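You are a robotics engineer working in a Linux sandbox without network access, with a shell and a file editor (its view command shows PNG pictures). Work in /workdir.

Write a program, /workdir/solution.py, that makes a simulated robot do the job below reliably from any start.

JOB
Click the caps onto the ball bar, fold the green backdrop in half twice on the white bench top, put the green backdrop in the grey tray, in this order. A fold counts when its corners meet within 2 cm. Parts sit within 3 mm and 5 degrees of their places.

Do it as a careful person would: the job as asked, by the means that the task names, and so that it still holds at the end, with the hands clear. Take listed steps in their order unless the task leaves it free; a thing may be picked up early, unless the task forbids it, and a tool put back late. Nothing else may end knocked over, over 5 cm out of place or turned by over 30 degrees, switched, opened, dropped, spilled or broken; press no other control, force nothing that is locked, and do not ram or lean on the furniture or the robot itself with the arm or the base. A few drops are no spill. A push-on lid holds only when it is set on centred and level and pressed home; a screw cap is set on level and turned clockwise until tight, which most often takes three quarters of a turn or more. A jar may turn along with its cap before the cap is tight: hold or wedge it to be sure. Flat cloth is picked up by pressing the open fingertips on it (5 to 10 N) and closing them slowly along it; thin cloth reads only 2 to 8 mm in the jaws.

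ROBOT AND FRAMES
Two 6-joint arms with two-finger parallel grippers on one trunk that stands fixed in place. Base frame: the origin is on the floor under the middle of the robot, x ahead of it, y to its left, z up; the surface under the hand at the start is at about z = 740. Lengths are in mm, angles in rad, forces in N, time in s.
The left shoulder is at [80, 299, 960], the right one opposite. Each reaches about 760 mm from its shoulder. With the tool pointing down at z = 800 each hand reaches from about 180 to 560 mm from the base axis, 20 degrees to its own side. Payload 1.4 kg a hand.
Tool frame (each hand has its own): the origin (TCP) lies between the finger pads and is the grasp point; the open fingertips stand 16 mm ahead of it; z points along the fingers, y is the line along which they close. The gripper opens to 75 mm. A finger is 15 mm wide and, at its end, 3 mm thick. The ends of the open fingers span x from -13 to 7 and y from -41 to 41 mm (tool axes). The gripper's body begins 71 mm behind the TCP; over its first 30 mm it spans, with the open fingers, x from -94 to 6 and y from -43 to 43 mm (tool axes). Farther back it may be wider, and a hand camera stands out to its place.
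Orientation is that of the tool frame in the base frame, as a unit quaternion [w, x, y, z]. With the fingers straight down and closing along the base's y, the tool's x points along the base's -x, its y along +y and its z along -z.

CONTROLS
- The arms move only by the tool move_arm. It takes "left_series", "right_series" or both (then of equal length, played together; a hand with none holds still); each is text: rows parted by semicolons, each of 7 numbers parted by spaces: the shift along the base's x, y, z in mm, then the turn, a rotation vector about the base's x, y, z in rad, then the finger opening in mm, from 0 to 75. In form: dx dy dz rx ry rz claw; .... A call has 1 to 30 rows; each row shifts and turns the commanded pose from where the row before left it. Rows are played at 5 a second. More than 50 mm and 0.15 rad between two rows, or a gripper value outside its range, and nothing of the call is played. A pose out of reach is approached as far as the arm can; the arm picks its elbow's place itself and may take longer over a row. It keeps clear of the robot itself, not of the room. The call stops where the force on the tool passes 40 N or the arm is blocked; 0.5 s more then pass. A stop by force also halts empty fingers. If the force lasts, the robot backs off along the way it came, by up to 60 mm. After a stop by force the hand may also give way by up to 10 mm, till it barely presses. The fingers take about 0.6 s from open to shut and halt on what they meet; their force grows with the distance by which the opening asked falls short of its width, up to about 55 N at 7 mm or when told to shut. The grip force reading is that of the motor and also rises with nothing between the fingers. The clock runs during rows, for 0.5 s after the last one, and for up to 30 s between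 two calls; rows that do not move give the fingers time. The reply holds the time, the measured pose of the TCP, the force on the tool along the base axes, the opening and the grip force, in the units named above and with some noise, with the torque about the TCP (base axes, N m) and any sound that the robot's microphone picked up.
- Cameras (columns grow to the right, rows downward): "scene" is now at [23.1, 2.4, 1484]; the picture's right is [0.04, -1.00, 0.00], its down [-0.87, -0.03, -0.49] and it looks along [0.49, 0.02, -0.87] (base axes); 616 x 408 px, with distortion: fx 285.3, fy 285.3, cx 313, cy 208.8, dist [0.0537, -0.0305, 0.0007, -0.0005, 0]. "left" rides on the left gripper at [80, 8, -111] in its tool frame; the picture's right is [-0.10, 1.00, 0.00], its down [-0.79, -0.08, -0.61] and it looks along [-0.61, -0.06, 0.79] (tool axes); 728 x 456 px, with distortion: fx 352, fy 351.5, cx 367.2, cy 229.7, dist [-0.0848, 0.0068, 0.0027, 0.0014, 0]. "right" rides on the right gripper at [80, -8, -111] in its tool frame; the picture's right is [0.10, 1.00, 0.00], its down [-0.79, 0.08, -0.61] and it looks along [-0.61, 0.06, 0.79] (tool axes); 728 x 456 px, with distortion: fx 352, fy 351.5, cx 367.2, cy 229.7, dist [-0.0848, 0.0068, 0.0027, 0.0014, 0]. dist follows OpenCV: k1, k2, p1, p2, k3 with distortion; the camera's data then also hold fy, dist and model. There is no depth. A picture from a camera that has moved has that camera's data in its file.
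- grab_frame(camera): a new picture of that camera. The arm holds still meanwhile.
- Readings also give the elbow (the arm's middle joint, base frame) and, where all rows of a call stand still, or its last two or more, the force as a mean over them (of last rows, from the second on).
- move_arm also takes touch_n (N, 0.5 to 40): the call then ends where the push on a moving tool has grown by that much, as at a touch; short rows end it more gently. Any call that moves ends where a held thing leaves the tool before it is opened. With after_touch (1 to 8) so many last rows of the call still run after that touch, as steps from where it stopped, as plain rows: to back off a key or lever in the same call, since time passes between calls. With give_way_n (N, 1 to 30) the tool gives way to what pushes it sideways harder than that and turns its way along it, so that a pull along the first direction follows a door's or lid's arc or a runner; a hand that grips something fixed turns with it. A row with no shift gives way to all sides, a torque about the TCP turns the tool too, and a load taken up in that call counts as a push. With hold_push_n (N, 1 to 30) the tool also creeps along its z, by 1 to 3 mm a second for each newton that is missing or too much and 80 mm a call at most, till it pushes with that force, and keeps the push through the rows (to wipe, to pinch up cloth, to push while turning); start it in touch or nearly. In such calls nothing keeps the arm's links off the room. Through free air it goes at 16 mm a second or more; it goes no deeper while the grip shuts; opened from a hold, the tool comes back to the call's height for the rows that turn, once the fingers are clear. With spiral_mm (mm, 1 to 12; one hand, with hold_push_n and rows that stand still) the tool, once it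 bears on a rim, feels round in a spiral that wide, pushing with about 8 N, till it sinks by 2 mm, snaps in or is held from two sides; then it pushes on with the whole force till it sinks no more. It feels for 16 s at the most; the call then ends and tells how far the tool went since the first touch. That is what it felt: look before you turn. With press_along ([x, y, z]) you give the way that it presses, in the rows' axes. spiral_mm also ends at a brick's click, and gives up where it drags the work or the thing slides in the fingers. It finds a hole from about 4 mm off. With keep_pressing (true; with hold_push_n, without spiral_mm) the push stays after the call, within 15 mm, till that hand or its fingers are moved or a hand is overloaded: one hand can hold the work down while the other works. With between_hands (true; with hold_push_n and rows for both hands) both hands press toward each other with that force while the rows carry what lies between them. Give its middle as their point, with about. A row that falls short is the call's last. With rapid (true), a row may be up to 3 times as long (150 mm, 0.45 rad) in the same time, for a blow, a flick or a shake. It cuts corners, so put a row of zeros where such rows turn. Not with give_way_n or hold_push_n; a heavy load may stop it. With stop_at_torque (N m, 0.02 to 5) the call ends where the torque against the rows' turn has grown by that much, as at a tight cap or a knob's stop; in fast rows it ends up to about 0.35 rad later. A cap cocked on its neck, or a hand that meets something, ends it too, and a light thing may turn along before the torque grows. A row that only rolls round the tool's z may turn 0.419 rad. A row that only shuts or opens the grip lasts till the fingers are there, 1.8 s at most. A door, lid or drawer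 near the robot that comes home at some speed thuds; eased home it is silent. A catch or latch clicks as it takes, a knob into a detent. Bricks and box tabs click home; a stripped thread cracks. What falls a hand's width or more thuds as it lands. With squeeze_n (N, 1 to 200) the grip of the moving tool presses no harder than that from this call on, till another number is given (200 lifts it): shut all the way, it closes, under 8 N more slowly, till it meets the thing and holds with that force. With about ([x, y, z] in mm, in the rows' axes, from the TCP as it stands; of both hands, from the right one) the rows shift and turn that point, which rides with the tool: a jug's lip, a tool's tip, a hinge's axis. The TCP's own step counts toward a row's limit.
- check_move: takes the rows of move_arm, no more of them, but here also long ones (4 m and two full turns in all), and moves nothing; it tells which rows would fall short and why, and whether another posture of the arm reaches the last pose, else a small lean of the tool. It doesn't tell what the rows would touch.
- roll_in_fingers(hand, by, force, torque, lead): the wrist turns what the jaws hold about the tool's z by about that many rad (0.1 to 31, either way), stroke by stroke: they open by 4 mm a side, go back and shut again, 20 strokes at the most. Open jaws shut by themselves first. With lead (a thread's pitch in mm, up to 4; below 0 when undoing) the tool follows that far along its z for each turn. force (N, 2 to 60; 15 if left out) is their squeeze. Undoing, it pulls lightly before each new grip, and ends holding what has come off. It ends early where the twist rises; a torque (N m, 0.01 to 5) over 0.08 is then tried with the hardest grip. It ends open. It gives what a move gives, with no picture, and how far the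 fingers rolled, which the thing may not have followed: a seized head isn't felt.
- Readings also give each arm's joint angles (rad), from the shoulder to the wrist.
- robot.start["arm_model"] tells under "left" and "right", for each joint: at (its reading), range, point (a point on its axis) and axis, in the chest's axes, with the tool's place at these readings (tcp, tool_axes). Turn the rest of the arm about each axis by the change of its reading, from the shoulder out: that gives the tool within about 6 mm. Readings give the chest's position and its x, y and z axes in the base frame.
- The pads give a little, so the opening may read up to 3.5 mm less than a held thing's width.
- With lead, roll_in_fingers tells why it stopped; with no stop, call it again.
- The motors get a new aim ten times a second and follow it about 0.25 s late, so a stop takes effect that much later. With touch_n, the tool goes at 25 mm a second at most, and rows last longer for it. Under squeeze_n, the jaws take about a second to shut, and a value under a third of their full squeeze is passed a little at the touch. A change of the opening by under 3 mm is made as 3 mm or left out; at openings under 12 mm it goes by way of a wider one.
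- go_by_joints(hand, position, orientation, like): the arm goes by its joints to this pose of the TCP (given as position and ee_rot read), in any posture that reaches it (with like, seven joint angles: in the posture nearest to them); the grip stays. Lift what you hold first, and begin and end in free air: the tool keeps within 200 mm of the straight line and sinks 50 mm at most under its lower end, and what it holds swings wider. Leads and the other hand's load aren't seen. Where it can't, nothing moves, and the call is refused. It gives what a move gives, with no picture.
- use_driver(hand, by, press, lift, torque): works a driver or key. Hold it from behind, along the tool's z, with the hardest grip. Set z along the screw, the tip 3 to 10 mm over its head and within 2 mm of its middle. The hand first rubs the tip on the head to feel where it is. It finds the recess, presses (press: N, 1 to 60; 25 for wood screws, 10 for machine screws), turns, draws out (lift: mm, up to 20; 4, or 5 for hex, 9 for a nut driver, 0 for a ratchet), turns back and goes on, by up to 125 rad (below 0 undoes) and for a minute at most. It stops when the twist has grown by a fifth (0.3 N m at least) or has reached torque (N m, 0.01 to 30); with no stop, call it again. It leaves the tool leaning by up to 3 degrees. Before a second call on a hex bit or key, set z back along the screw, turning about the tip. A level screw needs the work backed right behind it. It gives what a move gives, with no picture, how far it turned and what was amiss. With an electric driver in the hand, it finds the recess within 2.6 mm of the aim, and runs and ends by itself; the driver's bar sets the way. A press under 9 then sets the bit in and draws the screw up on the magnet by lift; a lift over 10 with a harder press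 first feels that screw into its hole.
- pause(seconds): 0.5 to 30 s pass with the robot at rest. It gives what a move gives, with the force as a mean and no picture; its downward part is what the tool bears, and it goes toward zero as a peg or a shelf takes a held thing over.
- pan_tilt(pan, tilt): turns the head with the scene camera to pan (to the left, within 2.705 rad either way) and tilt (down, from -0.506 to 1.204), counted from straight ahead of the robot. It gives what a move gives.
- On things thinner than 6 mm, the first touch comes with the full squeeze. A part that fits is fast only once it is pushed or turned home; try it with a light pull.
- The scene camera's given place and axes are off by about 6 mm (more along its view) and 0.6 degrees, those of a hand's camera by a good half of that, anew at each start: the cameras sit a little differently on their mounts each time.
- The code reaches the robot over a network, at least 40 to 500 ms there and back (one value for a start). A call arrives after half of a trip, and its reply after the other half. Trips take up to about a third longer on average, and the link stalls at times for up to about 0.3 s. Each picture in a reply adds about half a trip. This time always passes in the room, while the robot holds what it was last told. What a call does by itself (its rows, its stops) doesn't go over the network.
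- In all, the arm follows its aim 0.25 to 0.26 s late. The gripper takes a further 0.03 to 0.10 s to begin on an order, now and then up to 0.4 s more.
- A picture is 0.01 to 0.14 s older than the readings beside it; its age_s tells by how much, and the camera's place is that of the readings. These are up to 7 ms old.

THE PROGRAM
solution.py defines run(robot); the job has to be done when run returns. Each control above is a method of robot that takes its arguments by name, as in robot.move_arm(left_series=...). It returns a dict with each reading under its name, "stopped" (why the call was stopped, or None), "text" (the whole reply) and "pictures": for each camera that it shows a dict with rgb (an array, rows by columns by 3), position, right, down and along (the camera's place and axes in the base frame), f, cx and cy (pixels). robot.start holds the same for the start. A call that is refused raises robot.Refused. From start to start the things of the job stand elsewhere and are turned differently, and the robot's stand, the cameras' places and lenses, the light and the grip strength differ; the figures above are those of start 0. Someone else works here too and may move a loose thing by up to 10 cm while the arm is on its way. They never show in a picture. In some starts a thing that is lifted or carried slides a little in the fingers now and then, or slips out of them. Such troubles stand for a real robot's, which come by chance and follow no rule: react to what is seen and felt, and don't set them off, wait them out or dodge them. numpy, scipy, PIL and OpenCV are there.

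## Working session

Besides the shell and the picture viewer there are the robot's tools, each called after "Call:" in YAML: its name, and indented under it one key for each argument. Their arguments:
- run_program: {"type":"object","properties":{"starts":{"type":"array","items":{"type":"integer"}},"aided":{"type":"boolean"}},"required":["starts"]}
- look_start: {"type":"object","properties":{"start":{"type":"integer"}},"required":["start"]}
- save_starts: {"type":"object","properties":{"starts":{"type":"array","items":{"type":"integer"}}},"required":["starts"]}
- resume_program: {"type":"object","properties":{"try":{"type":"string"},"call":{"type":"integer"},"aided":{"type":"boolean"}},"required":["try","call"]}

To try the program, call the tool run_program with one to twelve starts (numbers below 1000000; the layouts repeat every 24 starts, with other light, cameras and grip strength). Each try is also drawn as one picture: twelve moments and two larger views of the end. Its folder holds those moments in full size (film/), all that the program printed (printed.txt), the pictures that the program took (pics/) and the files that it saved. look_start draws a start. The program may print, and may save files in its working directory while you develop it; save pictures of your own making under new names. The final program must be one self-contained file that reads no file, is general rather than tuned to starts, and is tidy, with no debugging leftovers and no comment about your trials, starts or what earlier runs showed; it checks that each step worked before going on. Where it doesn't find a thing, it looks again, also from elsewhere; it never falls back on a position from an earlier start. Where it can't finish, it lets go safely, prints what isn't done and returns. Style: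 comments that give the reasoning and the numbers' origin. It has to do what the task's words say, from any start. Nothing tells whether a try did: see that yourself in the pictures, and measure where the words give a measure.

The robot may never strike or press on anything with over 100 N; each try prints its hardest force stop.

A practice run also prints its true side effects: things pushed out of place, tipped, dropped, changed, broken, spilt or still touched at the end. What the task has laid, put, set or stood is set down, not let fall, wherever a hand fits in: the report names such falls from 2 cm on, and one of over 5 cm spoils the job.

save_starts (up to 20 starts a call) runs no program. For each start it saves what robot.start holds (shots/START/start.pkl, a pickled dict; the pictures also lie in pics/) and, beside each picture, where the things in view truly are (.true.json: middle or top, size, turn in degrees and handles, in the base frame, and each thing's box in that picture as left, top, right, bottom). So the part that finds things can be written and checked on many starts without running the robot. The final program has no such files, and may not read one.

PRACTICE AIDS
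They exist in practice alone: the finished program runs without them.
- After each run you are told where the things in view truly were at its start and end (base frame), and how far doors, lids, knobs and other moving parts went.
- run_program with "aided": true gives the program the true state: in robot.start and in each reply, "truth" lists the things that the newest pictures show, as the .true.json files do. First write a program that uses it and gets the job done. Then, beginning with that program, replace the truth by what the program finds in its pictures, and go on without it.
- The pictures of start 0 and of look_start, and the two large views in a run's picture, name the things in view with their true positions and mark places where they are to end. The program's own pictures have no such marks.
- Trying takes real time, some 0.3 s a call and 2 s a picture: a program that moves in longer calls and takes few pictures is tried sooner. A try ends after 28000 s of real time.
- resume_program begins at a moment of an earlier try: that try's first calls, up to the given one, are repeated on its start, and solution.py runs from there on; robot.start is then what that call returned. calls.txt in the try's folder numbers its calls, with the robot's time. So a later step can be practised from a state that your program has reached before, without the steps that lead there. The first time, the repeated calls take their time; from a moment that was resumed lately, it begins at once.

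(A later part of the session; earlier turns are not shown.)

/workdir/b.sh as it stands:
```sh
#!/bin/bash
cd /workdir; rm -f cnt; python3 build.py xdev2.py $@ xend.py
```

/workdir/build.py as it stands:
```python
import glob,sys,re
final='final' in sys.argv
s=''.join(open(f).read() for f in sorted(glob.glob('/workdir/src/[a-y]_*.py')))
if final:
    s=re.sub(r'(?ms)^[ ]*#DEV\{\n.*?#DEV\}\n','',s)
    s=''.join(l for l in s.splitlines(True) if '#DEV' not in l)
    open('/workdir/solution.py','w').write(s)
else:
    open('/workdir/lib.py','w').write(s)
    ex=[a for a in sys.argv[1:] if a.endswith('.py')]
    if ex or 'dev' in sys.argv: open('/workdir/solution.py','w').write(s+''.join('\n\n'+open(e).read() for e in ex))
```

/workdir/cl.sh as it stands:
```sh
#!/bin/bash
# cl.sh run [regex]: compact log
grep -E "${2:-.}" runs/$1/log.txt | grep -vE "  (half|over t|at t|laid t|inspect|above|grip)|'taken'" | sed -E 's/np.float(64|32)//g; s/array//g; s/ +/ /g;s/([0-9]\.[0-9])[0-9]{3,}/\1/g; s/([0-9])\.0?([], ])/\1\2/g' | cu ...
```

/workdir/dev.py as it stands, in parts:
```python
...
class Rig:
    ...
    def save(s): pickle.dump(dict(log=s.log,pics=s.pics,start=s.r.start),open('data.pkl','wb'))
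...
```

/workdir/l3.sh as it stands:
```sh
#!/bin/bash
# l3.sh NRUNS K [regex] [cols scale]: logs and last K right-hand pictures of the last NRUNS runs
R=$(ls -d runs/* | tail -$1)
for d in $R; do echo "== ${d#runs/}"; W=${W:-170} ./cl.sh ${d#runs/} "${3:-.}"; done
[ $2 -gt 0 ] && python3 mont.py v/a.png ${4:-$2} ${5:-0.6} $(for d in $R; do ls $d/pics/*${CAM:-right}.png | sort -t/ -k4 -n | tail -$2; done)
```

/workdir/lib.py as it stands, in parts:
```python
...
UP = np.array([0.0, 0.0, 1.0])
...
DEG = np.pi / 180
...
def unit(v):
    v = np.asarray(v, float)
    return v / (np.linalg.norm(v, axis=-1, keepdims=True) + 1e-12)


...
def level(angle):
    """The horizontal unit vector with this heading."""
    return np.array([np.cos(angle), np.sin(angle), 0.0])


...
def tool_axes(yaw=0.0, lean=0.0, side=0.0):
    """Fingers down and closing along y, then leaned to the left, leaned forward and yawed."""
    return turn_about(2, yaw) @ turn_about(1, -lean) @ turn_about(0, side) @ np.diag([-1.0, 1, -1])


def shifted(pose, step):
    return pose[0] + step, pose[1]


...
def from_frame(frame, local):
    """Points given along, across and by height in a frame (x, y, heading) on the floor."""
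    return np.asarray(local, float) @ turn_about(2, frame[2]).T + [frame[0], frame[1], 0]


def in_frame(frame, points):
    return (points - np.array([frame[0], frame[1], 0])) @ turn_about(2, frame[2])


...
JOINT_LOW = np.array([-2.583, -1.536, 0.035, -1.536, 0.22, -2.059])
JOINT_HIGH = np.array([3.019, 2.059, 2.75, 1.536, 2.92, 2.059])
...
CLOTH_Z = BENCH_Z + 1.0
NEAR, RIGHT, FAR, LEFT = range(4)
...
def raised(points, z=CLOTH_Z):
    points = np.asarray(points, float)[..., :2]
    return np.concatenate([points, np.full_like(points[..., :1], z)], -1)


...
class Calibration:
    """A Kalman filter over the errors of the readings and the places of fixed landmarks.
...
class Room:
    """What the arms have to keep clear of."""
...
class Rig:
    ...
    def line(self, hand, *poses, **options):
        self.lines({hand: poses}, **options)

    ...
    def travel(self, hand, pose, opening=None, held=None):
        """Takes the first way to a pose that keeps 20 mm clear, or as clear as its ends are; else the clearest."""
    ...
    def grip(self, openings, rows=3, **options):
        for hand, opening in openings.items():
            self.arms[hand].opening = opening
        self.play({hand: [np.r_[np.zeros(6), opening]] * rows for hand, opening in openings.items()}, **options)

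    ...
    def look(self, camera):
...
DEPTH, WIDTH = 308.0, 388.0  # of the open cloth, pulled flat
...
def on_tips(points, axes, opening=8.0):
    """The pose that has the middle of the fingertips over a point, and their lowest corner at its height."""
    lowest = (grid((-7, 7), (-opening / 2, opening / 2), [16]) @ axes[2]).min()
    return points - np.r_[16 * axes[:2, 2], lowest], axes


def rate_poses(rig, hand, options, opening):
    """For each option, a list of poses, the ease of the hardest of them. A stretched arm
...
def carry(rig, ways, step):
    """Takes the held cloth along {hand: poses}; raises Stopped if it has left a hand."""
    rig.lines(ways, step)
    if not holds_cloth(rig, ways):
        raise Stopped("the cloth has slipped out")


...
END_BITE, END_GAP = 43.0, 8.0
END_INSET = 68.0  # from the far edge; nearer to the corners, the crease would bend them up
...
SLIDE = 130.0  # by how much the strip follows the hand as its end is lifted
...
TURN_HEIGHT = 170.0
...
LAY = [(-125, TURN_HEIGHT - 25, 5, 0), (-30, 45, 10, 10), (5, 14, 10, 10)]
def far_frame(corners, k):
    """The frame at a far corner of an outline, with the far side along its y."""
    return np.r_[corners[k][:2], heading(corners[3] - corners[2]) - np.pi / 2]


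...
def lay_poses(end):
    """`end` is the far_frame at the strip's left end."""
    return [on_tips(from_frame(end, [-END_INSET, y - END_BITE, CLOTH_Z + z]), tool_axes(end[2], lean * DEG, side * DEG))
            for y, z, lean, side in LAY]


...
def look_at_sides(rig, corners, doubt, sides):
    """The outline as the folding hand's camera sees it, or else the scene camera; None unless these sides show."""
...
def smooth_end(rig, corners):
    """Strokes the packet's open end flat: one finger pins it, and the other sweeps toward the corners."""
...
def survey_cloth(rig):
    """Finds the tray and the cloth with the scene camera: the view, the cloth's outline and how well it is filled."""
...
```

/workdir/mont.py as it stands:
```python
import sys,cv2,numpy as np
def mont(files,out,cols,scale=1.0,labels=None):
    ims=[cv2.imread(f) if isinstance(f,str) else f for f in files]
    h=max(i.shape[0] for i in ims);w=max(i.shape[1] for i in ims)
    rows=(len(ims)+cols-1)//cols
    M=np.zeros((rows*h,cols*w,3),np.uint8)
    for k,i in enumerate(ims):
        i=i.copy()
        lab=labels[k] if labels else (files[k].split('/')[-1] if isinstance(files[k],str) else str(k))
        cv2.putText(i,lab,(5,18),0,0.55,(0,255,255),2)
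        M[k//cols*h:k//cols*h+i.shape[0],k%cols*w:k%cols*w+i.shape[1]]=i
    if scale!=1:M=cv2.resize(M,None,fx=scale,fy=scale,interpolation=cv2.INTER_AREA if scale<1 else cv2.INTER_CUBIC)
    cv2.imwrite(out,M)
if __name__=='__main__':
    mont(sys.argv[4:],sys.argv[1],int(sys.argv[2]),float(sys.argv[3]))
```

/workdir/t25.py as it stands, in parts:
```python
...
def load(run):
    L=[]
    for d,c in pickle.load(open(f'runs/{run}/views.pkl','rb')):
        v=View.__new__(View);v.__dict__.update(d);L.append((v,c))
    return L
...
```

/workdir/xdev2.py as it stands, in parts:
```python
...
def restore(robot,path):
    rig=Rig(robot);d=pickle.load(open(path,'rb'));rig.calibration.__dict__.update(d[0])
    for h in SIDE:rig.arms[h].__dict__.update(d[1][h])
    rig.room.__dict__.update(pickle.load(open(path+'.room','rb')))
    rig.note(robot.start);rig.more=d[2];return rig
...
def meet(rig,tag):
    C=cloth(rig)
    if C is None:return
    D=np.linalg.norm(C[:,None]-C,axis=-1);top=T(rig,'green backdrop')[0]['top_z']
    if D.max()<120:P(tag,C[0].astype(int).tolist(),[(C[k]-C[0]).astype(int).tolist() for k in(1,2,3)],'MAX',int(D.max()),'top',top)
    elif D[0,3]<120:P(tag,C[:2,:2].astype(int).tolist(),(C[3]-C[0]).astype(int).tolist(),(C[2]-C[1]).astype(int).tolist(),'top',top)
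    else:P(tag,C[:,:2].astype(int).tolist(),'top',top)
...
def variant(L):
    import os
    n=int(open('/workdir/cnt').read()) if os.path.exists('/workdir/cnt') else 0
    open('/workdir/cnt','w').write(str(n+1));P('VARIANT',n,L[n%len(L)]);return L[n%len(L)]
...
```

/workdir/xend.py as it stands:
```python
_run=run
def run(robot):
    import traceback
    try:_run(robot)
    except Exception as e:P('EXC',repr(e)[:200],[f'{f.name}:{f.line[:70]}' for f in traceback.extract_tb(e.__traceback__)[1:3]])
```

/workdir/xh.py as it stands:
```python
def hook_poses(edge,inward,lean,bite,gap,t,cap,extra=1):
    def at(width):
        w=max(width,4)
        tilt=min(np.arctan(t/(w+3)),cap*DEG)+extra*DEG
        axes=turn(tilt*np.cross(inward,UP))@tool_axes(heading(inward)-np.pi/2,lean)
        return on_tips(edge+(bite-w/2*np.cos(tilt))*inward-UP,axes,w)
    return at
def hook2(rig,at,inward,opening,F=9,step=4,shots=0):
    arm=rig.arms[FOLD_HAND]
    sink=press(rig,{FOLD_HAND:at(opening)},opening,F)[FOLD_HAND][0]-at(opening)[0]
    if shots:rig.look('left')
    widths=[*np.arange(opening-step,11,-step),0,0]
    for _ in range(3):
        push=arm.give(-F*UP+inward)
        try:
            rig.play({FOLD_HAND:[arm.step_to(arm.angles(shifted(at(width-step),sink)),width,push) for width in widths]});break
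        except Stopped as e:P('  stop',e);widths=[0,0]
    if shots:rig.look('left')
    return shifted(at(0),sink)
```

View /workdir/v/a.png

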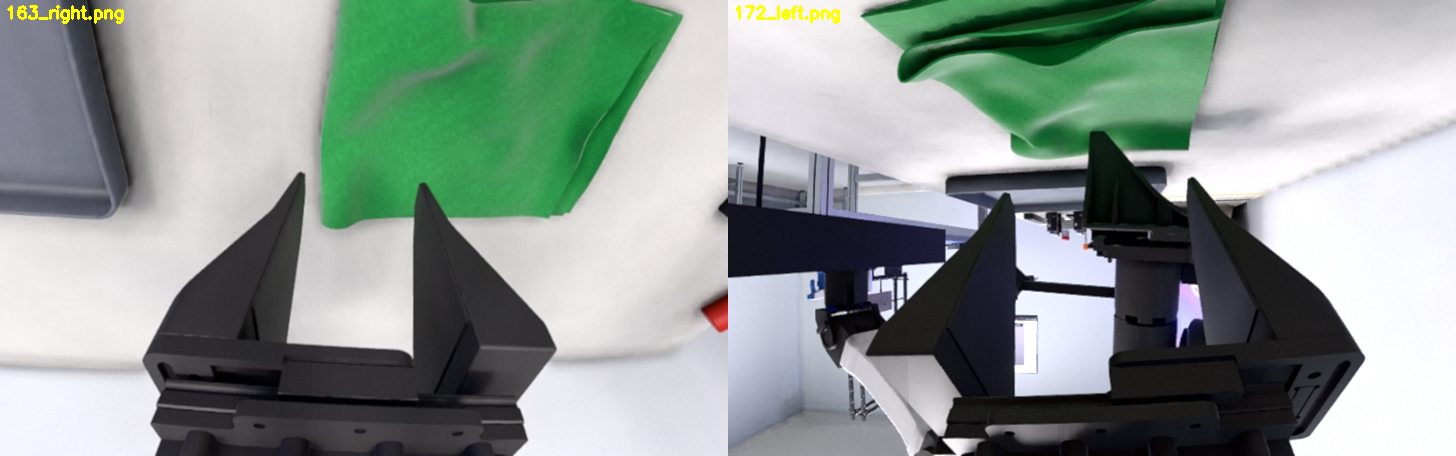

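```bash
cd /workdir && cat > x73.py <<'E'
V=[dict(),dict(bite=30,cap=15),dict(bite=22,cap=15),dict(inset=45,lean=-5)]
def run(robot):
    p=dict(bite=43,t=3.5,cap=8,inset=68,lean=-12,lift=220,turn=175,sweep=0,llean=13,F=9,past=5);p.update(variant(V));globals().update(END_BITE=p['bite'],END_INSET=p['inset'],TURN_HEIGHT=p['turn'])
    global LAY;LAY=[(-125,TURN_HEIGHT-25,5,0),(-30,45,10,10),(p['past'],14,10,10)]
    rig=restore(robot,'/workdir/runs/129_start0/state1.pkl');room=rig.room;h='right';arm=rig.arms[h]
    view,corners,fill=survey_cloth(rig);opening=END_BITE+END_GAP
    def hp(c):return hook_poses(c[2]+END_INSET*unit(c[1]-c[2]),level(far_frame(c,2)[2]+np.pi/2),p['lean']*DEG,END_BITE,END_GAP,p['t'],p['cap'])
    rig.travel(h,shifted(hp(corners)(opening),80*UP),opening);corners=look_at_sides(rig,corners,20,{RIGHT,FAR})
    yaw=far_frame(corners,2)[2];left=level(yaw+np.pi/2)
    pose=hook2(rig,hp(corners),left,opening,p['F']);rig.line(h,shifted(pose,30*UP));rig.look(h);meet(rig,f"hooked w{arm.width}")
    tips=raised(pose[0]+16*pose[1][:,2]);slide=SLIDE
    carry(rig,{h:[on_tips(spot+z*UP,tool_axes(yaw,lean*DEG)) for spot,z,lean in ((tips,120,5),(tips,p['lift'],p['llean']))]},25)
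    carry(rig,{h:[on_tips(tips+TURN_HEIGHT*UP,tool_axes(yaw,5*DEG))]},20)
    flat=corners-slide*left;flat[1:3]=flat[[0,3]]-150*left
    flat=look_at_sides(rig,flat,45,{LEFT,FAR});end=far_frame(flat,3);x,y,_=in_frame(end,tips)
    meet(rig,f"turn x{x+END_INSET:.0f} y{y:.0f} rot{(end[2]-yaw)/DEG:.0f}")
    way=lay_poses(end)
    carry(rig,{h:[on_tips(from_frame(end,[-END_INSET,y,CLOTH_Z+TURN_HEIGHT]),tool_axes(end[2],5*DEG)),*way]},12)
    rig.look(h);meet(rig,'down')
    rig.grip({h:24},rows=1);left=level(end[2]+np.pi/2)
    rig.line(h,*(shifted(way[-1],z*UP+y*left) for y,z in ((8,10),(30,25),(40,90))),step=8)
    rig.look(h);meet(rig,'laid')
    flat[1:3]=flat[[0,3]]-WIDTH/2*left
    smooth_end(rig,flat);rig.look(h);meet(rig,'end')
E
./b.sh xh.py x73.py
```

```text
(no output)
```

Call:
resume_program:
  try: "129_start0"
  call: 105
  aided: true

```text
start 0: the program ran to its end; ended at 205 s after 16 calls; force stops 0; side effects: bd cloth is still touched; picture: runs/138_start0/film.png
truly, at the start (base frame, mm): sphere cap middle [653.0, 451.0, 759.0], turned -31.0 degrees; sphere cap middle [361.0, 394.0, 759.0], turned 169.0 degrees; sphere cap middle [281.0, 362.0, 759.0], turned -144.0 degrees; sphere cap middle [476.0, 379.0, 759.0], turned 149.0 degrees; green backdrop middle [440.0, 44.0, 741.0], its own corners [[278.0, 225.0, 741.0], [296.0, -154.0, 741.0], [604.0, -137.0, 741.0], [582.0, 241.0, 742.0]], 98% lying open; white bench top top [498.0, -295.0, 740.0], turned -90.0 degrees; tray top [412.0, -342.0, 744.0], turned -90.0 degrees; ball bar middle [383.0, 290.0, 771.0], turned -90.0 degrees; grey tray middle [412.0, -342.0, 752.0], turned -90.0 degrees
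truly, at the end (base frame, mm): sphere cap middle [653.0, 451.0, 759.0], turned -31.0 degrees; sphere cap middle [361.0, 394.0, 759.0], turned 169.0 degrees; sphere cap middle [281.0, 362.0, 759.0], turned -144.0 degrees; sphere cap middle [476.0, 379.0, 759.0], turned 149.0 degrees; green backdrop middle [487.0, -60.0, 794.0], its own corners [[529.0, 93.0, 741.0], [535.0, -108.0, 923.0], [543.0, -105.0, 942.0], [530.0, 89.0, 743.0]], 27% lying open; white bench top top [498.0, -295.0, 740.0], turned -90.0 degrees; grey tray middle [412.0, -342.0, 752.0], turned -90.0 degrees; ball bar middle [383.0, 290.0, 771.0], turned -90.0 degrees
```

Call:
resume_program:
  try: "129_start0"
  call: 105
  aided: true

```text
start 0: the program ran to its end; ended at 203 s after 17 calls; force stops 0; side effects: bd cloth is still touched; picture: runs/139_start0/film.png
truly, at the start (base frame, mm): sphere cap middle [653.0, 451.0, 759.0], turned -31.0 degrees; sphere cap middle [361.0, 394.0, 759.0], turned 169.0 degrees; sphere cap middle [281.0, 362.0, 759.0], turned -144.0 degrees; sphere cap middle [476.0, 379.0, 759.0], turned 149.0 degrees; green backdrop middle [440.0, 44.0, 741.0], its own corners [[278.0, 225.0, 741.0], [296.0, -154.0, 741.0], [604.0, -137.0, 741.0], [582.0, 241.0, 742.0]], 98% lying open; white bench top top [498.0, -295.0, 740.0], turned -90.0 degrees; tray top [412.0, -342.0, 744.0], turned -90.0 degrees; ball bar middle [383.0, 290.0, 771.0], turned -90.0 degrees; grey tray middle [412.0, -342.0, 752.0], turned -90.0 degrees
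truly, at the end (base frame, mm): sphere cap middle [653.0, 451.0, 759.0], turned -31.0 degrees; sphere cap middle [361.0, 394.0, 759.0], turned 169.0 degrees; sphere cap middle [281.0, 362.0, 759.0], turned -144.0 degrees; sphere cap middle [476.0, 379.0, 759.0], turned 149.0 degrees; green backdrop middle [444.0, -36.0, 766.0], its own corners [[501.0, 155.0, 741.0], [541.0, -215.0, 763.0], [495.0, -162.0, 903.0], [509.0, 127.0, 744.0]], 43% lying open; white bench top top [498.0, -295.0, 740.0], turned -90.0 degrees; tray top [412.0, -342.0, 744.0], turned -90.0 degrees; grey tray middle [412.0, -342.0, 752.0], turned -90.0 degrees; ball bar middle [383.0, 290.0, 771.0], turned -90.0 degrees
```

Call:
resume_program:
  try: "129_start0"
  call: 105
  aided: true

```text
start 0: the program ran to its end; ended at 229 s after 31 calls; force stops 0; side effects: none; picture: runs/140_start0/film.png
truly, at the start (base frame, mm): sphere cap middle [653.0, 451.0, 759.0], turned -31.0 degrees; sphere cap middle [361.0, 394.0, 759.0], turned 169.0 degrees; sphere cap middle [281.0, 362.0, 759.0], turned -144.0 degrees; sphere cap middle [476.0, 379.0, 759.0], turned 149.0 degrees; green backdrop middle [440.0, 44.0, 741.0], its own corners [[278.0, 225.0, 741.0], [296.0, -154.0, 741.0], [604.0, -137.0, 741.0], [582.0, 241.0, 742.0]], 98% lying open; white bench top top [498.0, -295.0, 740.0], turned -90.0 degrees; tray top [412.0, -342.0, 744.0], turned -90.0 degrees; ball bar middle [383.0, 290.0, 771.0], turned -90.0 degrees; grey tray middle [412.0, -342.0, 752.0], turned -90.0 degrees
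truly, at the end (base frame, mm): sphere cap middle [653.0, 451.0, 759.0], turned -31.0 degrees; sphere cap middle [361.0, 394.0, 759.0], turned 169.0 degrees; sphere cap middle [281.0, 362.0, 759.0], turned -144.0 degrees; sphere cap middle [476.0, 379.0, 759.0], turned 149.0 degrees; green backdrop middle [468.0, 2.0, 744.0], its own corners [[543.0, 100.0, 741.0], [477.0, 25.0, 751.0], [544.0, 87.0, 745.0], [543.0, 96.0, 743.0]], 27% lying open; tray top [412.0, -342.0, 744.0], turned -90.0 degrees; ball bar middle [383.0, 290.0, 771.0], turned -90.0 degrees; grey tray middle [412.0, -342.0, 752.0], turned -90.0 degrees
```

Call:
resume_program:
  try: "129_start0"
  call: 105
  aided: true

```text
start 0: the program ran to its end; ended at 204 s after 17 calls; force stops 0; side effects: bd cloth is still touched; picture: runs/141_start0/film.png
truly, at the start (base frame, mm): sphere cap middle [653.0, 451.0, 759.0], turned -31.0 degrees; sphere cap middle [361.0, 394.0, 759.0], turned 169.0 degrees; sphere cap middle [281.0, 362.0, 759.0], turned -144.0 degrees; sphere cap middle [476.0, 379.0, 759.0], turned 149.0 degrees; green backdrop middle [440.0, 44.0, 741.0], its own corners [[278.0, 225.0, 741.0], [296.0, -154.0, 741.0], [604.0, -137.0, 741.0], [582.0, 241.0, 742.0]], 98% lying open; white bench top top [498.0, -295.0, 740.0], turned -90.0 degrees; tray top [412.0, -342.0, 744.0], turned -90.0 degrees; ball bar middle [383.0, 290.0, 771.0], turned -90.0 degrees; grey tray middle [412.0, -342.0, 752.0], turned -90.0 degrees
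truly, at the end (base frame, mm): sphere cap middle [653.0, 451.0, 759.0], turned -31.0 degrees; sphere cap middle [361.0, 394.0, 759.0], turned 169.0 degrees; sphere cap middle [281.0, 362.0, 759.0], turned -144.0 degrees; sphere cap middle [476.0, 379.0, 759.0], turned 149.0 degrees; green backdrop middle [471.0, -57.0, 789.0], its own corners [[528.0, 103.0, 741.0], [531.0, -133.0, 916.0], [531.0, -126.0, 928.0], [528.0, 100.0, 743.0]], 31% lying open; white bench top top [498.0, -295.0, 740.0], turned -90.0 degrees; tray top [412.0, -342.0, 744.0], turned -90.0 degrees; grey tray middle [412.0, -342.0, 752.0], turned -90.0 degrees; ball bar middle [383.0, 290.0, 771.0], turned -90.0 degrees
```

```bash
cd /workdir && ./l3.sh 4 6 "VAR|^(hooked|turn|down|laid|end)|stop|EXC" 6 0.36
```

```text
== 138_start0
VARIANT 0 {}
hooked w2.7 [[513, 210], [494, -131]] [0, -3, 2] [10, -3, 21] top 794.0
turn x-72 y-186 rot16 [[530, 92], [491, -128]] [0, -3, 2] [8, 1, 18] top 947.0
EXC Stopped('a pose was out of reach') ['run:carry(rig,{h:[on_tips(from_frame(end,[-END_INSET,y,CLOTH_Z+TURN_HEIGHT', 'carry:rig.lines(ways, step)']
== 139_start0
VARIANT 1 {'bite': 30, 'cap': 15}
hooked w1.7 [[514, 219], [510, -152]] [0, -3, 2] [-6, 1, 16] top 772.0
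EXC TypeError("'NoneType' object is not subscriptable") ['run:flat=look_at_sides(rig,flat,45,{LEFT,FAR});end=far_frame(flat,3);x,y,_', 'far_frame:return np.r_[corners[k][
== 140_start0
VARIANT 2 {'bite': 22, 'cap': 15}
hooked w1.7 [[514, 214], [508, -159]] [0, -3, 2] [1, 2, 4] top 768.0
turn x-31 y-242 rot6 [[519, 105], [454, -179]] [0, -3, 2] [37, 3, 27] top 918.0
down [525, 117, 741] [[-62, -83, 14], [-11, -24, 41], [0, -3, 2]] MAX 104 top 782.0
laid [524, 117, 741] [[-56, -85, 14], [3, -12, 4], [1, -3, 2]] MAX 102 top 770.0
end [543, 100, 741] [[-66, -75, 10], [1, -13, 4], [0, -4, 2]] MAX 100 top 769.0
== 141_start0
VARIANT 3 {'inset': 45, 'lean': -5}
hooked w5.4 [[515, 208], [502, -147]] [0, -3, 2] [5, 6, 9] top 779.0
turn x-47 y-219 rot9 [[528, 103], [503, -142]] [0, -3, 2] [1, 7, 13] top 930.0
EXC Stopped('a pose was out of reach') ['run:carry(rig,{h:[on_tips(from_frame(end,[-END_INSET,y,CLOTH_Z+TURN_HEIGHT', 'carry:rig.lines(ways, step)']
```

```bash
cd /workdir && python3 build.py >/dev/null; cat > t46.py <<'E'
from lib import *
import pickle
np.set_printoptions(precision=1,suppress=True,linewidth=190)
cal=Calibration();room=Room(cal);room.__dict__.update(pickle.load(open('runs/129_start0/state1.pkl.room','rb')))
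class R:pass
rig=R();rig.room=room;rig.calibration=cal
print(JOINT_LOW,JOINT_HIGH)
L=np.arange(-30,31,2)
for y in (-200,-120,0,100):
  for x in (340,380,420,460,500):
    o=[]
    for z in (0,100,170,220):
        r=rate_poses(rig,'right',[[on_tips(np.array([x,y,741.+z+8]),tool_axes(0,l*DEG))] for l in L],10)
        ok=L[r>3];o.append((int(ok.min()),int(ok.max())) if len(ok) else None)
    print(y,x,o)
E
python3 t46.py; grep -n "def ease" -A16 src/b_zroom.py
```

```text
[-2.6 -1.5  0.  -1.5  0.2 -2.1] [3.  2.1 2.8 1.5 2.9 2.1]
-200 340 [(-30, 26), (-28, 30), (-16, 30), (-6, 30)]
-200 380 [(-30, 30), (-22, 30), (-12, 30), (-2, 30)]
-200 420 [(-24, 30), (-16, 30), (-6, 30), (2, 30)]
-200 460 [(-14, 30), (-8, 30), (0, 30), (6, 30)]
-200 500 [(-4, 30), (0, 30), (6, 30), (14, 30)]
-120 340 [(-30, 26), (-26, 30), (-14, 30), (-4, 30)]
-120 380 [(-28, 30), (-18, 30), (-8, 30), (0, 30)]
-120 420 [(-18, 30), (-12, 30), (-2, 30), (6, 30)]
-120 460 [(-8, 30), (-4, 30), (4, 30), (10, 30)]
-120 500 [(2, 30), (6, 30), (12, 30), (20, 30)]
0 340 [(-22, 26), (-16, 30), (-4, 30), (6, 30)]
0 380 [(-12, 30), (-6, 30), (2, 30), (12, 30)]
0 420 [(-2, 30), (2, 30), (12, 30), (20, 30)]
0 460 [(6, 30), (12, 30), (20, 30), (28, 30)]
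0 500 [(16, 30), (20, 30), (28, 30), None]
100 340 [(0, 26), (8, 30), (20, 30), (30, 30)]
100 380 [(10, 30), (16, 30), (26, 30), None]
100 420 [(18, 30), (26, 30), None, None]
100 460 [(26, 30), None, None, None]
100 500 [None, None, None, None]
114:    def ease(self, hand, pose, opening, **spared):
115-        """For many poses, the least of: clearance, reach left over, and joint travel left (100 to a rad)."""
116-        q, spare = self.calibration.motor_angles(hand, pose)
117-        rating = np.minimum(spare, 100 * np.minimum(q - JOINT_LOW, JOINT_HIGH - q).min(-1))
118-        some = rating > 0
119-        rating[some] = np.minimum(rating[some], self.clearance(hand, (pose[0][some], pose[1][some]), opening, **spared))
120-        return rating
```

```bash
cd /workdir
cat > x73.py <<'E'
V=[dict(),dict(t=2,F=13),dict(lean=-6),dict(bite=50,gap=6)]
def run(robot):
    p=dict(bite=43,gap=8,t=2.8,cap=6,extra=0,inset=72,lean=0,l2=3,aside=25,turn=172,F=10,past=5);p.update(variant(V));globals().update(END_BITE=p['bite'],END_INSET=p['inset'],TURN_HEIGHT=p['turn'],END_GAP=p['gap'])
    global LAY;LAY=[(-125,TURN_HEIGHT-25,p['l2']+3,3),(-30,45,p['l2']+3,10),(p['past'],14,p['l2']+3,12)]
    rig=restore(robot,'/workdir/runs/129_start0/state1.pkl');room=rig.room;h='right';arm=rig.arms[h]
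    view,corners,fill=survey_cloth(rig);opening=END_BITE+END_GAP
    def hp(c):return hook_poses(c[2]+END_INSET*unit(c[1]-c[2]),level(far_frame(c,2)[2]+np.pi/2),p['lean']*DEG,END_BITE,END_GAP,p['t'],p['cap'],p['extra'])
    rig.travel(h,shifted(hp(corners)(opening),80*UP),opening);corners=look_at_sides(rig,corners,20,{RIGHT,FAR})
    yaw=far_frame(corners,2)[2];left=level(yaw+np.pi/2)
    pose=hook2(rig,hp(corners),left,opening,p['F']);rig.line(h,shifted(pose,30*UP));rig.look(h);meet(rig,f"hooked w{arm.width}")
    tips=raised(pose[0]+16*pose[1][:,2])-p['aside']*left;slide=100+p['aside']
    carry(rig,{h:[on_tips(tips+TURN_HEIGHT*UP,tool_axes(yaw,p['l2']*DEG))]},20)
    flat=corners-slide*left;flat[1:3]=flat[[0,3]]-150*left
    flat=look_at_sides(rig,flat,45,{LEFT,FAR});end=far_frame(flat,3);x,y,_=in_frame(end,tips)
    meet(rig,f"turn x{x+END_INSET:.0f} y{y:.0f} rot{(end[2]-yaw)/DEG:.0f}")
    way=lay_poses(end)
    carry(rig,{h:[on_tips(from_frame(end,[-END_INSET,y,CLOTH_Z+TURN_HEIGHT]),tool_axes(end[2],p['l2']*DEG)),*way]},12)
    rig.look(h);meet(rig,'down')
    rig.grip({h:24},rows=1);left=level(end[2]+np.pi/2)
    rig.line(h,*(shifted(way[-1],z*UP+y*left) for y,z in ((8,10),(30,25),(40,90))),step=8)
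    rig.look(h);meet(rig,'laid')
    flat[1:3]=flat[[0,3]]-WIDTH/2*left
    smooth_end(rig,flat);rig.look(h);meet(rig,'end')
E
./b.sh xh.py x73.py
```

```text
(no output)
```

Call:
resume_program:
  try: "129_start0"
  call: 105
  aided: true

```text
start 0: the program ran to its end; ended at 226 s after 29 calls; force stops 0; side effects: none; picture: runs/142_start0/film.png
truly, at the start (base frame, mm): sphere cap middle [653.0, 451.0, 759.0], turned -31.0 degrees; sphere cap middle [361.0, 394.0, 759.0], turned 169.0 degrees; sphere cap middle [281.0, 362.0, 759.0], turned -144.0 degrees; sphere cap middle [476.0, 379.0, 759.0], turned 149.0 degrees; green backdrop middle [440.0, 44.0, 741.0], its own corners [[278.0, 225.0, 741.0], [296.0, -154.0, 741.0], [604.0, -137.0, 741.0], [582.0, 241.0, 742.0]], 98% lying open; white bench top top [498.0, -295.0, 740.0], turned -90.0 degrees; tray top [412.0, -342.0, 744.0], turned -90.0 degrees; ball bar middle [383.0, 290.0, 771.0], turned -90.0 degrees; grey tray middle [412.0, -342.0, 752.0], turned -90.0 degrees
truly, at the end (base frame, mm): sphere cap middle [653.0, 451.0, 759.0], turned -31.0 degrees; sphere cap middle [361.0, 394.0, 759.0], turned 169.0 degrees; sphere cap middle [281.0, 362.0, 759.0], turned -144.0 degrees; sphere cap middle [476.0, 379.0, 759.0], turned 149.0 degrees; green backdrop middle [445.0, 9.0, 744.0], its own corners [[524.0, 98.0, 741.0], [522.0, 88.0, 749.0], [519.0, 100.0, 745.0], [524.0, 95.0, 743.0]], 26% lying open; tray top [412.0, -342.0, 744.0], turned -90.0 degrees; ball bar middle [383.0, 290.0, 771.0], turned -90.0 degrees; grey tray middle [412.0, -342.0, 752.0], turned -90.0 degrees
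```

```bash
cd /workdir && ./l3.sh 1 6 "VAR|^(hooked|turn|down|laid|end)|stop|EXC" 3 0.6
```

```text
== 142_start0
VARIANT 0 {}
hooked w3.1 [[513, 212], [487, -159]] [0, -3, 2] [2, 0, 6] top 784.0
turn x-9 y-261 rot3 [[514, 112], [489, -178]] [0, -3, 2] [1, 0, 6] top 928.0
down [514, 115, 741] [[-16, -72, 7], [-16, -73, 17], [0, -3, 2]] MAX 76 top 773.0
laid [514, 115, 741] [[-4, -12, 16], [-4, 2, 4], [0, -3, 2]] MAX 20 top 772.0
end [524, 98, 741] [[-2, -10, 8], [-5, 2, 4], [0, -3, 2]] MAX 13 top 767.0
```

View /workdir/v/a.png

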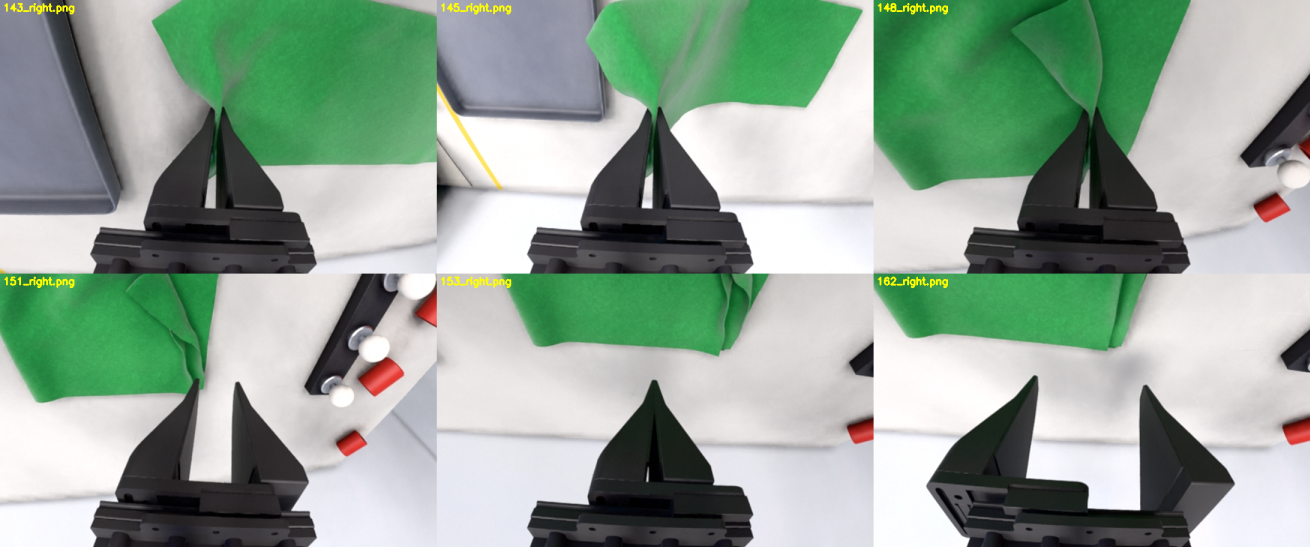

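```bash
cd /workdir && ls runs/142_start0/film | tail -4; python3 mont.py v/a.png 2 0.7 $(ls runs/142_start0/film/* | tail -2)
```

```text
08_206s.png
09_218s.png
10_218s.png
11_226s.png
```

View /workdir/v/a.png

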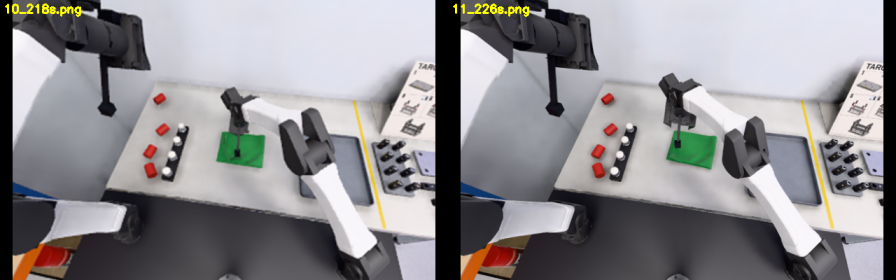

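```bash
cd /workdir && python3 -c "
from PIL import Image
a=Image.open('runs/142_start0/film/11_226s.png');print(a.size)
a.crop((300,160,420,260)).resize((720,600),Image.BICUBIC).save('v/a.png')"
```

```text
(640, 400)
```

View /workdir/v/a.png

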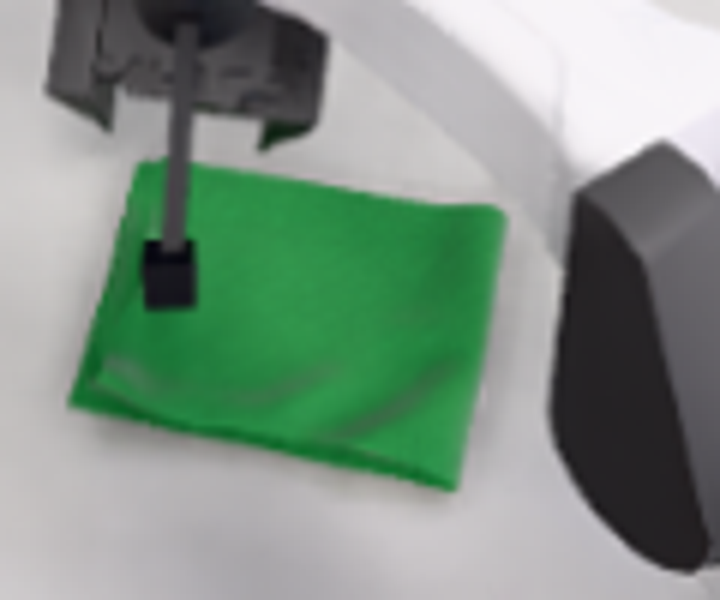

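Call:
resume_program:
  try: "129_start0"
  call: 105
  aided: true

```text
start 0: the program ran to its end; ended at 226 s after 29 calls; force stops 0; side effects: none; picture: runs/143_start0/film.png
truly, at the start (base frame, mm): sphere cap middle [653.0, 451.0, 759.0], turned -31.0 degrees; sphere cap middle [361.0, 394.0, 759.0], turned 169.0 degrees; sphere cap middle [281.0, 362.0, 759.0], turned -144.0 degrees; sphere cap middle [476.0, 379.0, 759.0], turned 149.0 degrees; green backdrop middle [440.0, 44.0, 741.0], its own corners [[278.0, 225.0, 741.0], [296.0, -154.0, 741.0], [604.0, -137.0, 741.0], [582.0, 241.0, 742.0]], 98% lying open; white bench top top [498.0, -295.0, 740.0], turned -90.0 degrees; tray top [412.0, -342.0, 744.0], turned -90.0 degrees; ball bar middle [383.0, 290.0, 771.0], turned -90.0 degrees; grey tray middle [412.0, -342.0, 752.0], turned -90.0 degrees
truly, at the end (base frame, mm): sphere cap middle [653.0, 451.0, 759.0], turned -31.0 degrees; sphere cap middle [361.0, 394.0, 759.0], turned 169.0 degrees; sphere cap middle [281.0, 362.0, 759.0], turned -144.0 degrees; sphere cap middle [476.0, 379.0, 759.0], turned 149.0 degrees; green backdrop middle [447.0, 9.0, 744.0], its own corners [[525.0, 97.0, 741.0], [526.0, 89.0, 748.0], [523.0, 102.0, 745.0], [525.0, 94.0, 743.0]], 26% lying open; white bench top top [498.0, -295.0, 740.0], turned -90.0 degrees; tray top [412.0, -342.0, 744.0], turned -90.0 degrees; ball bar middle [383.0, 290.0, 771.0], turned -90.0 degrees; grey tray middle [412.0, -342.0, 752.0], turned -90.0 degrees
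```

Call:
resume_program:
  try: "129_start0"
  call: 105
  aided: true

```text
start 0: the program ran to its end; ended at 223 s after 26 calls; force stops 0; side effects: none; picture: runs/144_start0/film.png
truly, at the start (base frame, mm): sphere cap middle [653.0, 451.0, 759.0], turned -31.0 degrees; sphere cap middle [361.0, 394.0, 759.0], turned 169.0 degrees; sphere cap middle [281.0, 362.0, 759.0], turned -144.0 degrees; sphere cap middle [476.0, 379.0, 759.0], turned 149.0 degrees; green backdrop middle [440.0, 44.0, 741.0], its own corners [[278.0, 225.0, 741.0], [296.0, -154.0, 741.0], [604.0, -137.0, 741.0], [582.0, 241.0, 742.0]], 98% lying open; white bench top top [498.0, -295.0, 740.0], turned -90.0 degrees; tray top [412.0, -342.0, 744.0], turned -90.0 degrees; ball bar middle [383.0, 290.0, 771.0], turned -90.0 degrees; grey tray middle [412.0, -342.0, 752.0], turned -90.0 degrees
truly, at the end (base frame, mm): sphere cap middle [653.0, 451.0, 759.0], turned -31.0 degrees; sphere cap middle [361.0, 394.0, 759.0], turned 169.0 degrees; sphere cap middle [281.0, 362.0, 759.0], turned -144.0 degrees; sphere cap middle [476.0, 379.0, 759.0], turned 149.0 degrees; green backdrop middle [443.0, 10.0, 745.0], its own corners [[520.0, 98.0, 741.0], [522.0, 87.0, 748.0], [520.0, 104.0, 745.0], [520.0, 95.0, 743.0]], 26% lying open; tray top [412.0, -342.0, 744.0], turned -90.0 degrees; ball bar middle [383.0, 290.0, 771.0], turned -90.0 degrees; grey tray middle [412.0, -342.0, 752.0], turned -90.0 degrees
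```

Call:
resume_program:
  try: "129_start0"
  call: 105
  aided: true

```text
start 0: the program ran to its end; ended at 227 s after 30 calls; force stops 0; side effects: none; picture: runs/145_start0/film.png
truly, at the start (base frame, mm): sphere cap middle [653.0, 451.0, 759.0], turned -31.0 degrees; sphere cap middle [361.0, 394.0, 759.0], turned 169.0 degrees; sphere cap middle [281.0, 362.0, 759.0], turned -144.0 degrees; sphere cap middle [476.0, 379.0, 759.0], turned 149.0 degrees; green backdrop middle [440.0, 44.0, 741.0], its own corners [[278.0, 225.0, 741.0], [296.0, -154.0, 741.0], [604.0, -137.0, 741.0], [582.0, 241.0, 742.0]], 98% lying open; white bench top top [498.0, -295.0, 740.0], turned -90.0 degrees; tray top [412.0, -342.0, 744.0], turned -90.0 degrees; ball bar middle [383.0, 290.0, 771.0], turned -90.0 degrees; grey tray middle [412.0, -342.0, 752.0], turned -90.0 degrees
truly, at the end (base frame, mm): sphere cap middle [653.0, 451.0, 759.0], turned -31.0 degrees; sphere cap middle [361.0, 394.0, 759.0], turned 169.0 degrees; sphere cap middle [281.0, 362.0, 759.0], turned -144.0 degrees; sphere cap middle [476.0, 379.0, 759.0], turned 149.0 degrees; green backdrop middle [431.0, 5.0, 744.0], its own corners [[519.0, 87.0, 741.0], [520.0, 62.0, 751.0], [515.0, 87.0, 746.0], [519.0, 83.0, 743.0]], 27% lying open; tray top [412.0, -342.0, 744.0], turned -90.0 degrees; ball bar middle [383.0, 290.0, 771.0], turned -90.0 degrees; grey tray middle [412.0, -342.0, 752.0], turned -90.0 degrees
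```

```bash
cd /workdir && ./l3.sh 3 0 "VAR|^(hooked|turn|down|laid|end)|stop|EXC"
```

```text
== 143_start0
VARIANT 1 {'t': 2, 'F': 13}
hooked w3.4 [[513, 215], [492, -158]] [0, -4, 2] [2, 0, 4] top 784.0
turn x-13 y-260 rot3 [[514, 113], [487, -181]] [0, -4, 2] [3, 0, 7] top 926.0
down [515, 113, 741] [[-14, -69, 10], [-14, -70, 18], [0, -4, 2]] MAX 73 top 772.0
laid [515, 113, 741] [[-1, -9, 15], [-1, 4, 4], [0, -4, 2]] MAX 17 top 770.0
end [525, 97, 741] [[1, -8, 7], [-2, 5, 4], [0, -3, 2]] MAX 13 top 766.0
== 144_start0
VARIANT 2 {'lean': -6}
hooked w3.7 [[513, 211], [485, -159]] [0, -4, 2] [8, 5, 6] top 784.0
turn x-13 y-258 rot4 [[510, 112], [492, -178]] [1, -4, 2] [1, 0, 5] top 929.0
down [511, 114, 741] [[-11, -71, 10], [-14, -74, 18], [0, -3, 2]] MAX 77 top 775.0
laid [511, 114, 741] [[1, -10, 11], [-1, 5, 10], [0, -3, 2]] MAX 15 top 770.0
end [520, 98, 741] [[2, -11, 7], [0, 6, 4], [0, -3, 2]] MAX 17 top 765.0
== 145_start0
VARIANT 3 {'bite': 50, 'gap': 6}
hooked w3.7 [[512, 209], [478, -156]] [0, -3, 2] [5, -1, 15] top 784.0
turn x11 y-248 rot-1 [[507, 103], [487, -176]] [0, -4, 2] [-3, -1, 9] top 928.0
down [511, 106, 741] [[-14, -78, 7], [-18, -78, 14], [0, -4, 2]] MAX 81 top 770.0
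laid [511, 106, 741] [[0, -25, 14], [-3, -1, 7], [0, -4, 2]] MAX 28 top 772.0
end [519, 87, 741] [[1, -25, 10], [-4, 0, 5], [0, -4, 2]] MAX 26 top 767.0
```

```bash
cd /workdir && sed -i 's/^V=.*/V=[dict(bite=39,turn=174),dict(bite=46,turn=169),dict(bite=35,turn=178),dict(bite=29,turn=184)]/; s/t=2.8,cap=6/t=2,cap=6/; s/F=10,past/F=13,past/' x73.py && ./b.sh xh.py x73.py
```

```text
(no output)
```

Call:
resume_program:
  try: "129_start0"
  call: 105
  aided: true

```text
start 0: the program ran to its end; ended at 227 s after 29 calls; force stops 0; side effects: none; picture: runs/146_start0/film.png
truly, at the start (base frame, mm): sphere cap middle [653.0, 451.0, 759.0], turned -31.0 degrees; sphere cap middle [361.0, 394.0, 759.0], turned 169.0 degrees; sphere cap middle [281.0, 362.0, 759.0], turned -144.0 degrees; sphere cap middle [476.0, 379.0, 759.0], turned 149.0 degrees; green backdrop middle [440.0, 44.0, 741.0], its own corners [[278.0, 225.0, 741.0], [296.0, -154.0, 741.0], [604.0, -137.0, 741.0], [582.0, 241.0, 742.0]], 98% lying open; white bench top top [498.0, -295.0, 740.0], turned -90.0 degrees; tray top [412.0, -342.0, 744.0], turned -90.0 degrees; ball bar middle [383.0, 290.0, 771.0], turned -90.0 degrees; grey tray middle [412.0, -342.0, 752.0], turned -90.0 degrees
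truly, at the end (base frame, mm): sphere cap middle [653.0, 451.0, 759.0], turned -31.0 degrees; sphere cap middle [361.0, 394.0, 759.0], turned 169.0 degrees; sphere cap middle [281.0, 362.0, 759.0], turned -144.0 degrees; sphere cap middle [476.0, 379.0, 759.0], turned 149.0 degrees; green backdrop middle [432.0, 15.0, 744.0], its own corners [[511.0, 105.0, 741.0], [513.0, 93.0, 749.0], [503.0, 107.0, 748.0], [512.0, 101.0, 743.0]], 26% lying open; white bench top top [498.0, -295.0, 740.0], turned -90.0 degrees; tray top [412.0, -342.0, 744.0], turned -90.0 degrees; ball bar middle [383.0, 290.0, 771.0], turned -90.0 degrees; grey tray middle [412.0, -342.0, 752.0], turned -90.0 degrees
```

Call:
resume_program:
  try: "129_start0"
  call: 105
  aided: true

```text
start 0: the program ran to its end; ended at 226 s after 29 calls; force stops 0; side effects: none; picture: runs/147_start0/film.png
truly, at the start (base frame, mm): sphere cap middle [653.0, 451.0, 759.0], turned -31.0 degrees; sphere cap middle [361.0, 394.0, 759.0], turned 169.0 degrees; sphere cap middle [281.0, 362.0, 759.0], turned -144.0 degrees; sphere cap middle [476.0, 379.0, 759.0], turned 149.0 degrees; green backdrop middle [440.0, 44.0, 741.0], its own corners [[278.0, 225.0, 741.0], [296.0, -154.0, 741.0], [604.0, -137.0, 741.0], [582.0, 241.0, 742.0]], 98% lying open; white bench top top [498.0, -295.0, 740.0], turned -90.0 degrees; tray top [412.0, -342.0, 744.0], turned -90.0 degrees; ball bar middle [383.0, 290.0, 771.0], turned -90.0 degrees; grey tray middle [412.0, -342.0, 752.0], turned -90.0 degrees
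truly, at the end (base frame, mm): sphere cap middle [653.0, 451.0, 759.0], turned -31.0 degrees; sphere cap middle [361.0, 394.0, 759.0], turned 169.0 degrees; sphere cap middle [281.0, 362.0, 759.0], turned -144.0 degrees; sphere cap middle [476.0, 379.0, 759.0], turned 149.0 degrees; green backdrop middle [431.0, 10.0, 745.0], its own corners [[512.0, 99.0, 741.0], [509.0, 84.0, 750.0], [509.0, 103.0, 746.0], [512.0, 91.0, 744.0]], 26% lying open; tray top [412.0, -342.0, 744.0], turned -90.0 degrees; ball bar middle [383.0, 290.0, 771.0], turned -90.0 degrees; grey tray middle [412.0, -342.0, 752.0], turned -90.0 degrees
```

Call:
resume_program:
  try: "129_start0"
  call: 105
  aided: true

```text
start 0: the program ran to its end; ended at 224 s after 28 calls; force stops 0; side effects: none; picture: runs/148_start0/film.png
truly, at the start (base frame, mm): sphere cap middle [653.0, 451.0, 759.0], turned -31.0 degrees; sphere cap middle [361.0, 394.0, 759.0], turned 169.0 degrees; sphere cap middle [281.0, 362.0, 759.0], turned -144.0 degrees; sphere cap middle [476.0, 379.0, 759.0], turned 149.0 degrees; green backdrop middle [440.0, 44.0, 741.0], its own corners [[278.0, 225.0, 741.0], [296.0, -154.0, 741.0], [604.0, -137.0, 741.0], [582.0, 241.0, 742.0]], 98% lying open; white bench top top [498.0, -295.0, 740.0], turned -90.0 degrees; tray top [412.0, -342.0, 744.0], turned -90.0 degrees; ball bar middle [383.0, 290.0, 771.0], turned -90.0 degrees; grey tray middle [412.0, -342.0, 752.0], turned -90.0 degrees
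truly, at the end (base frame, mm): sphere cap middle [653.0, 451.0, 759.0], turned -31.0 degrees; sphere cap middle [361.0, 394.0, 759.0], turned 169.0 degrees; sphere cap middle [281.0, 362.0, 759.0], turned -144.0 degrees; sphere cap middle [476.0, 379.0, 759.0], turned 149.0 degrees; green backdrop middle [430.0, 33.0, 744.0], its own corners [[513.0, 120.0, 741.0], [477.0, 83.0, 760.0], [510.0, 120.0, 754.0], [512.0, 117.0, 743.0]], 26% lying open; tray top [412.0, -342.0, 744.0], turned -90.0 degrees; ball bar middle [383.0, 290.0, 771.0], turned -90.0 degrees; grey tray middle [412.0, -342.0, 752.0], turned -90.0 degrees
```

Call:
resume_program:
  try: "129_start0"
  call: 105
  aided: true

```text
start 0: the program ran to its end; ended at 227 s after 30 calls; force stops 0; side effects: none; picture: runs/149_start0/film.png
truly, at the start (base frame, mm): sphere cap middle [653.0, 451.0, 759.0], turned -31.0 degrees; sphere cap middle [361.0, 394.0, 759.0], turned 169.0 degrees; sphere cap middle [281.0, 362.0, 759.0], turned -144.0 degrees; sphere cap middle [476.0, 379.0, 759.0], turned 149.0 degrees; green backdrop middle [440.0, 44.0, 741.0], its own corners [[278.0, 225.0, 741.0], [296.0, -154.0, 741.0], [604.0, -137.0, 741.0], [582.0, 241.0, 742.0]], 98% lying open; white bench top top [498.0, -295.0, 740.0], turned -90.0 degrees; tray top [412.0, -342.0, 744.0], turned -90.0 degrees; ball bar middle [383.0, 290.0, 771.0], turned -90.0 degrees; grey tray middle [412.0, -342.0, 752.0], turned -90.0 degrees
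truly, at the end (base frame, mm): sphere cap middle [653.0, 451.0, 759.0], turned -31.0 degrees; sphere cap middle [361.0, 394.0, 759.0], turned 169.0 degrees; sphere cap middle [281.0, 362.0, 759.0], turned -144.0 degrees; sphere cap middle [476.0, 379.0, 759.0], turned 149.0 degrees; green backdrop middle [455.0, 3.0, 744.0], its own corners [[519.0, 101.0, 741.0], [528.0, 92.0, 747.0], [521.0, 103.0, 747.0], [520.0, 97.0, 743.0]], 27% lying open; tray top [412.0, -342.0, 744.0], turned -90.0 degrees; ball bar middle [383.0, 290.0, 771.0], turned -90.0 degrees; grey tray middle [412.0, -342.0, 752.0], turned -90.0 degrees
```

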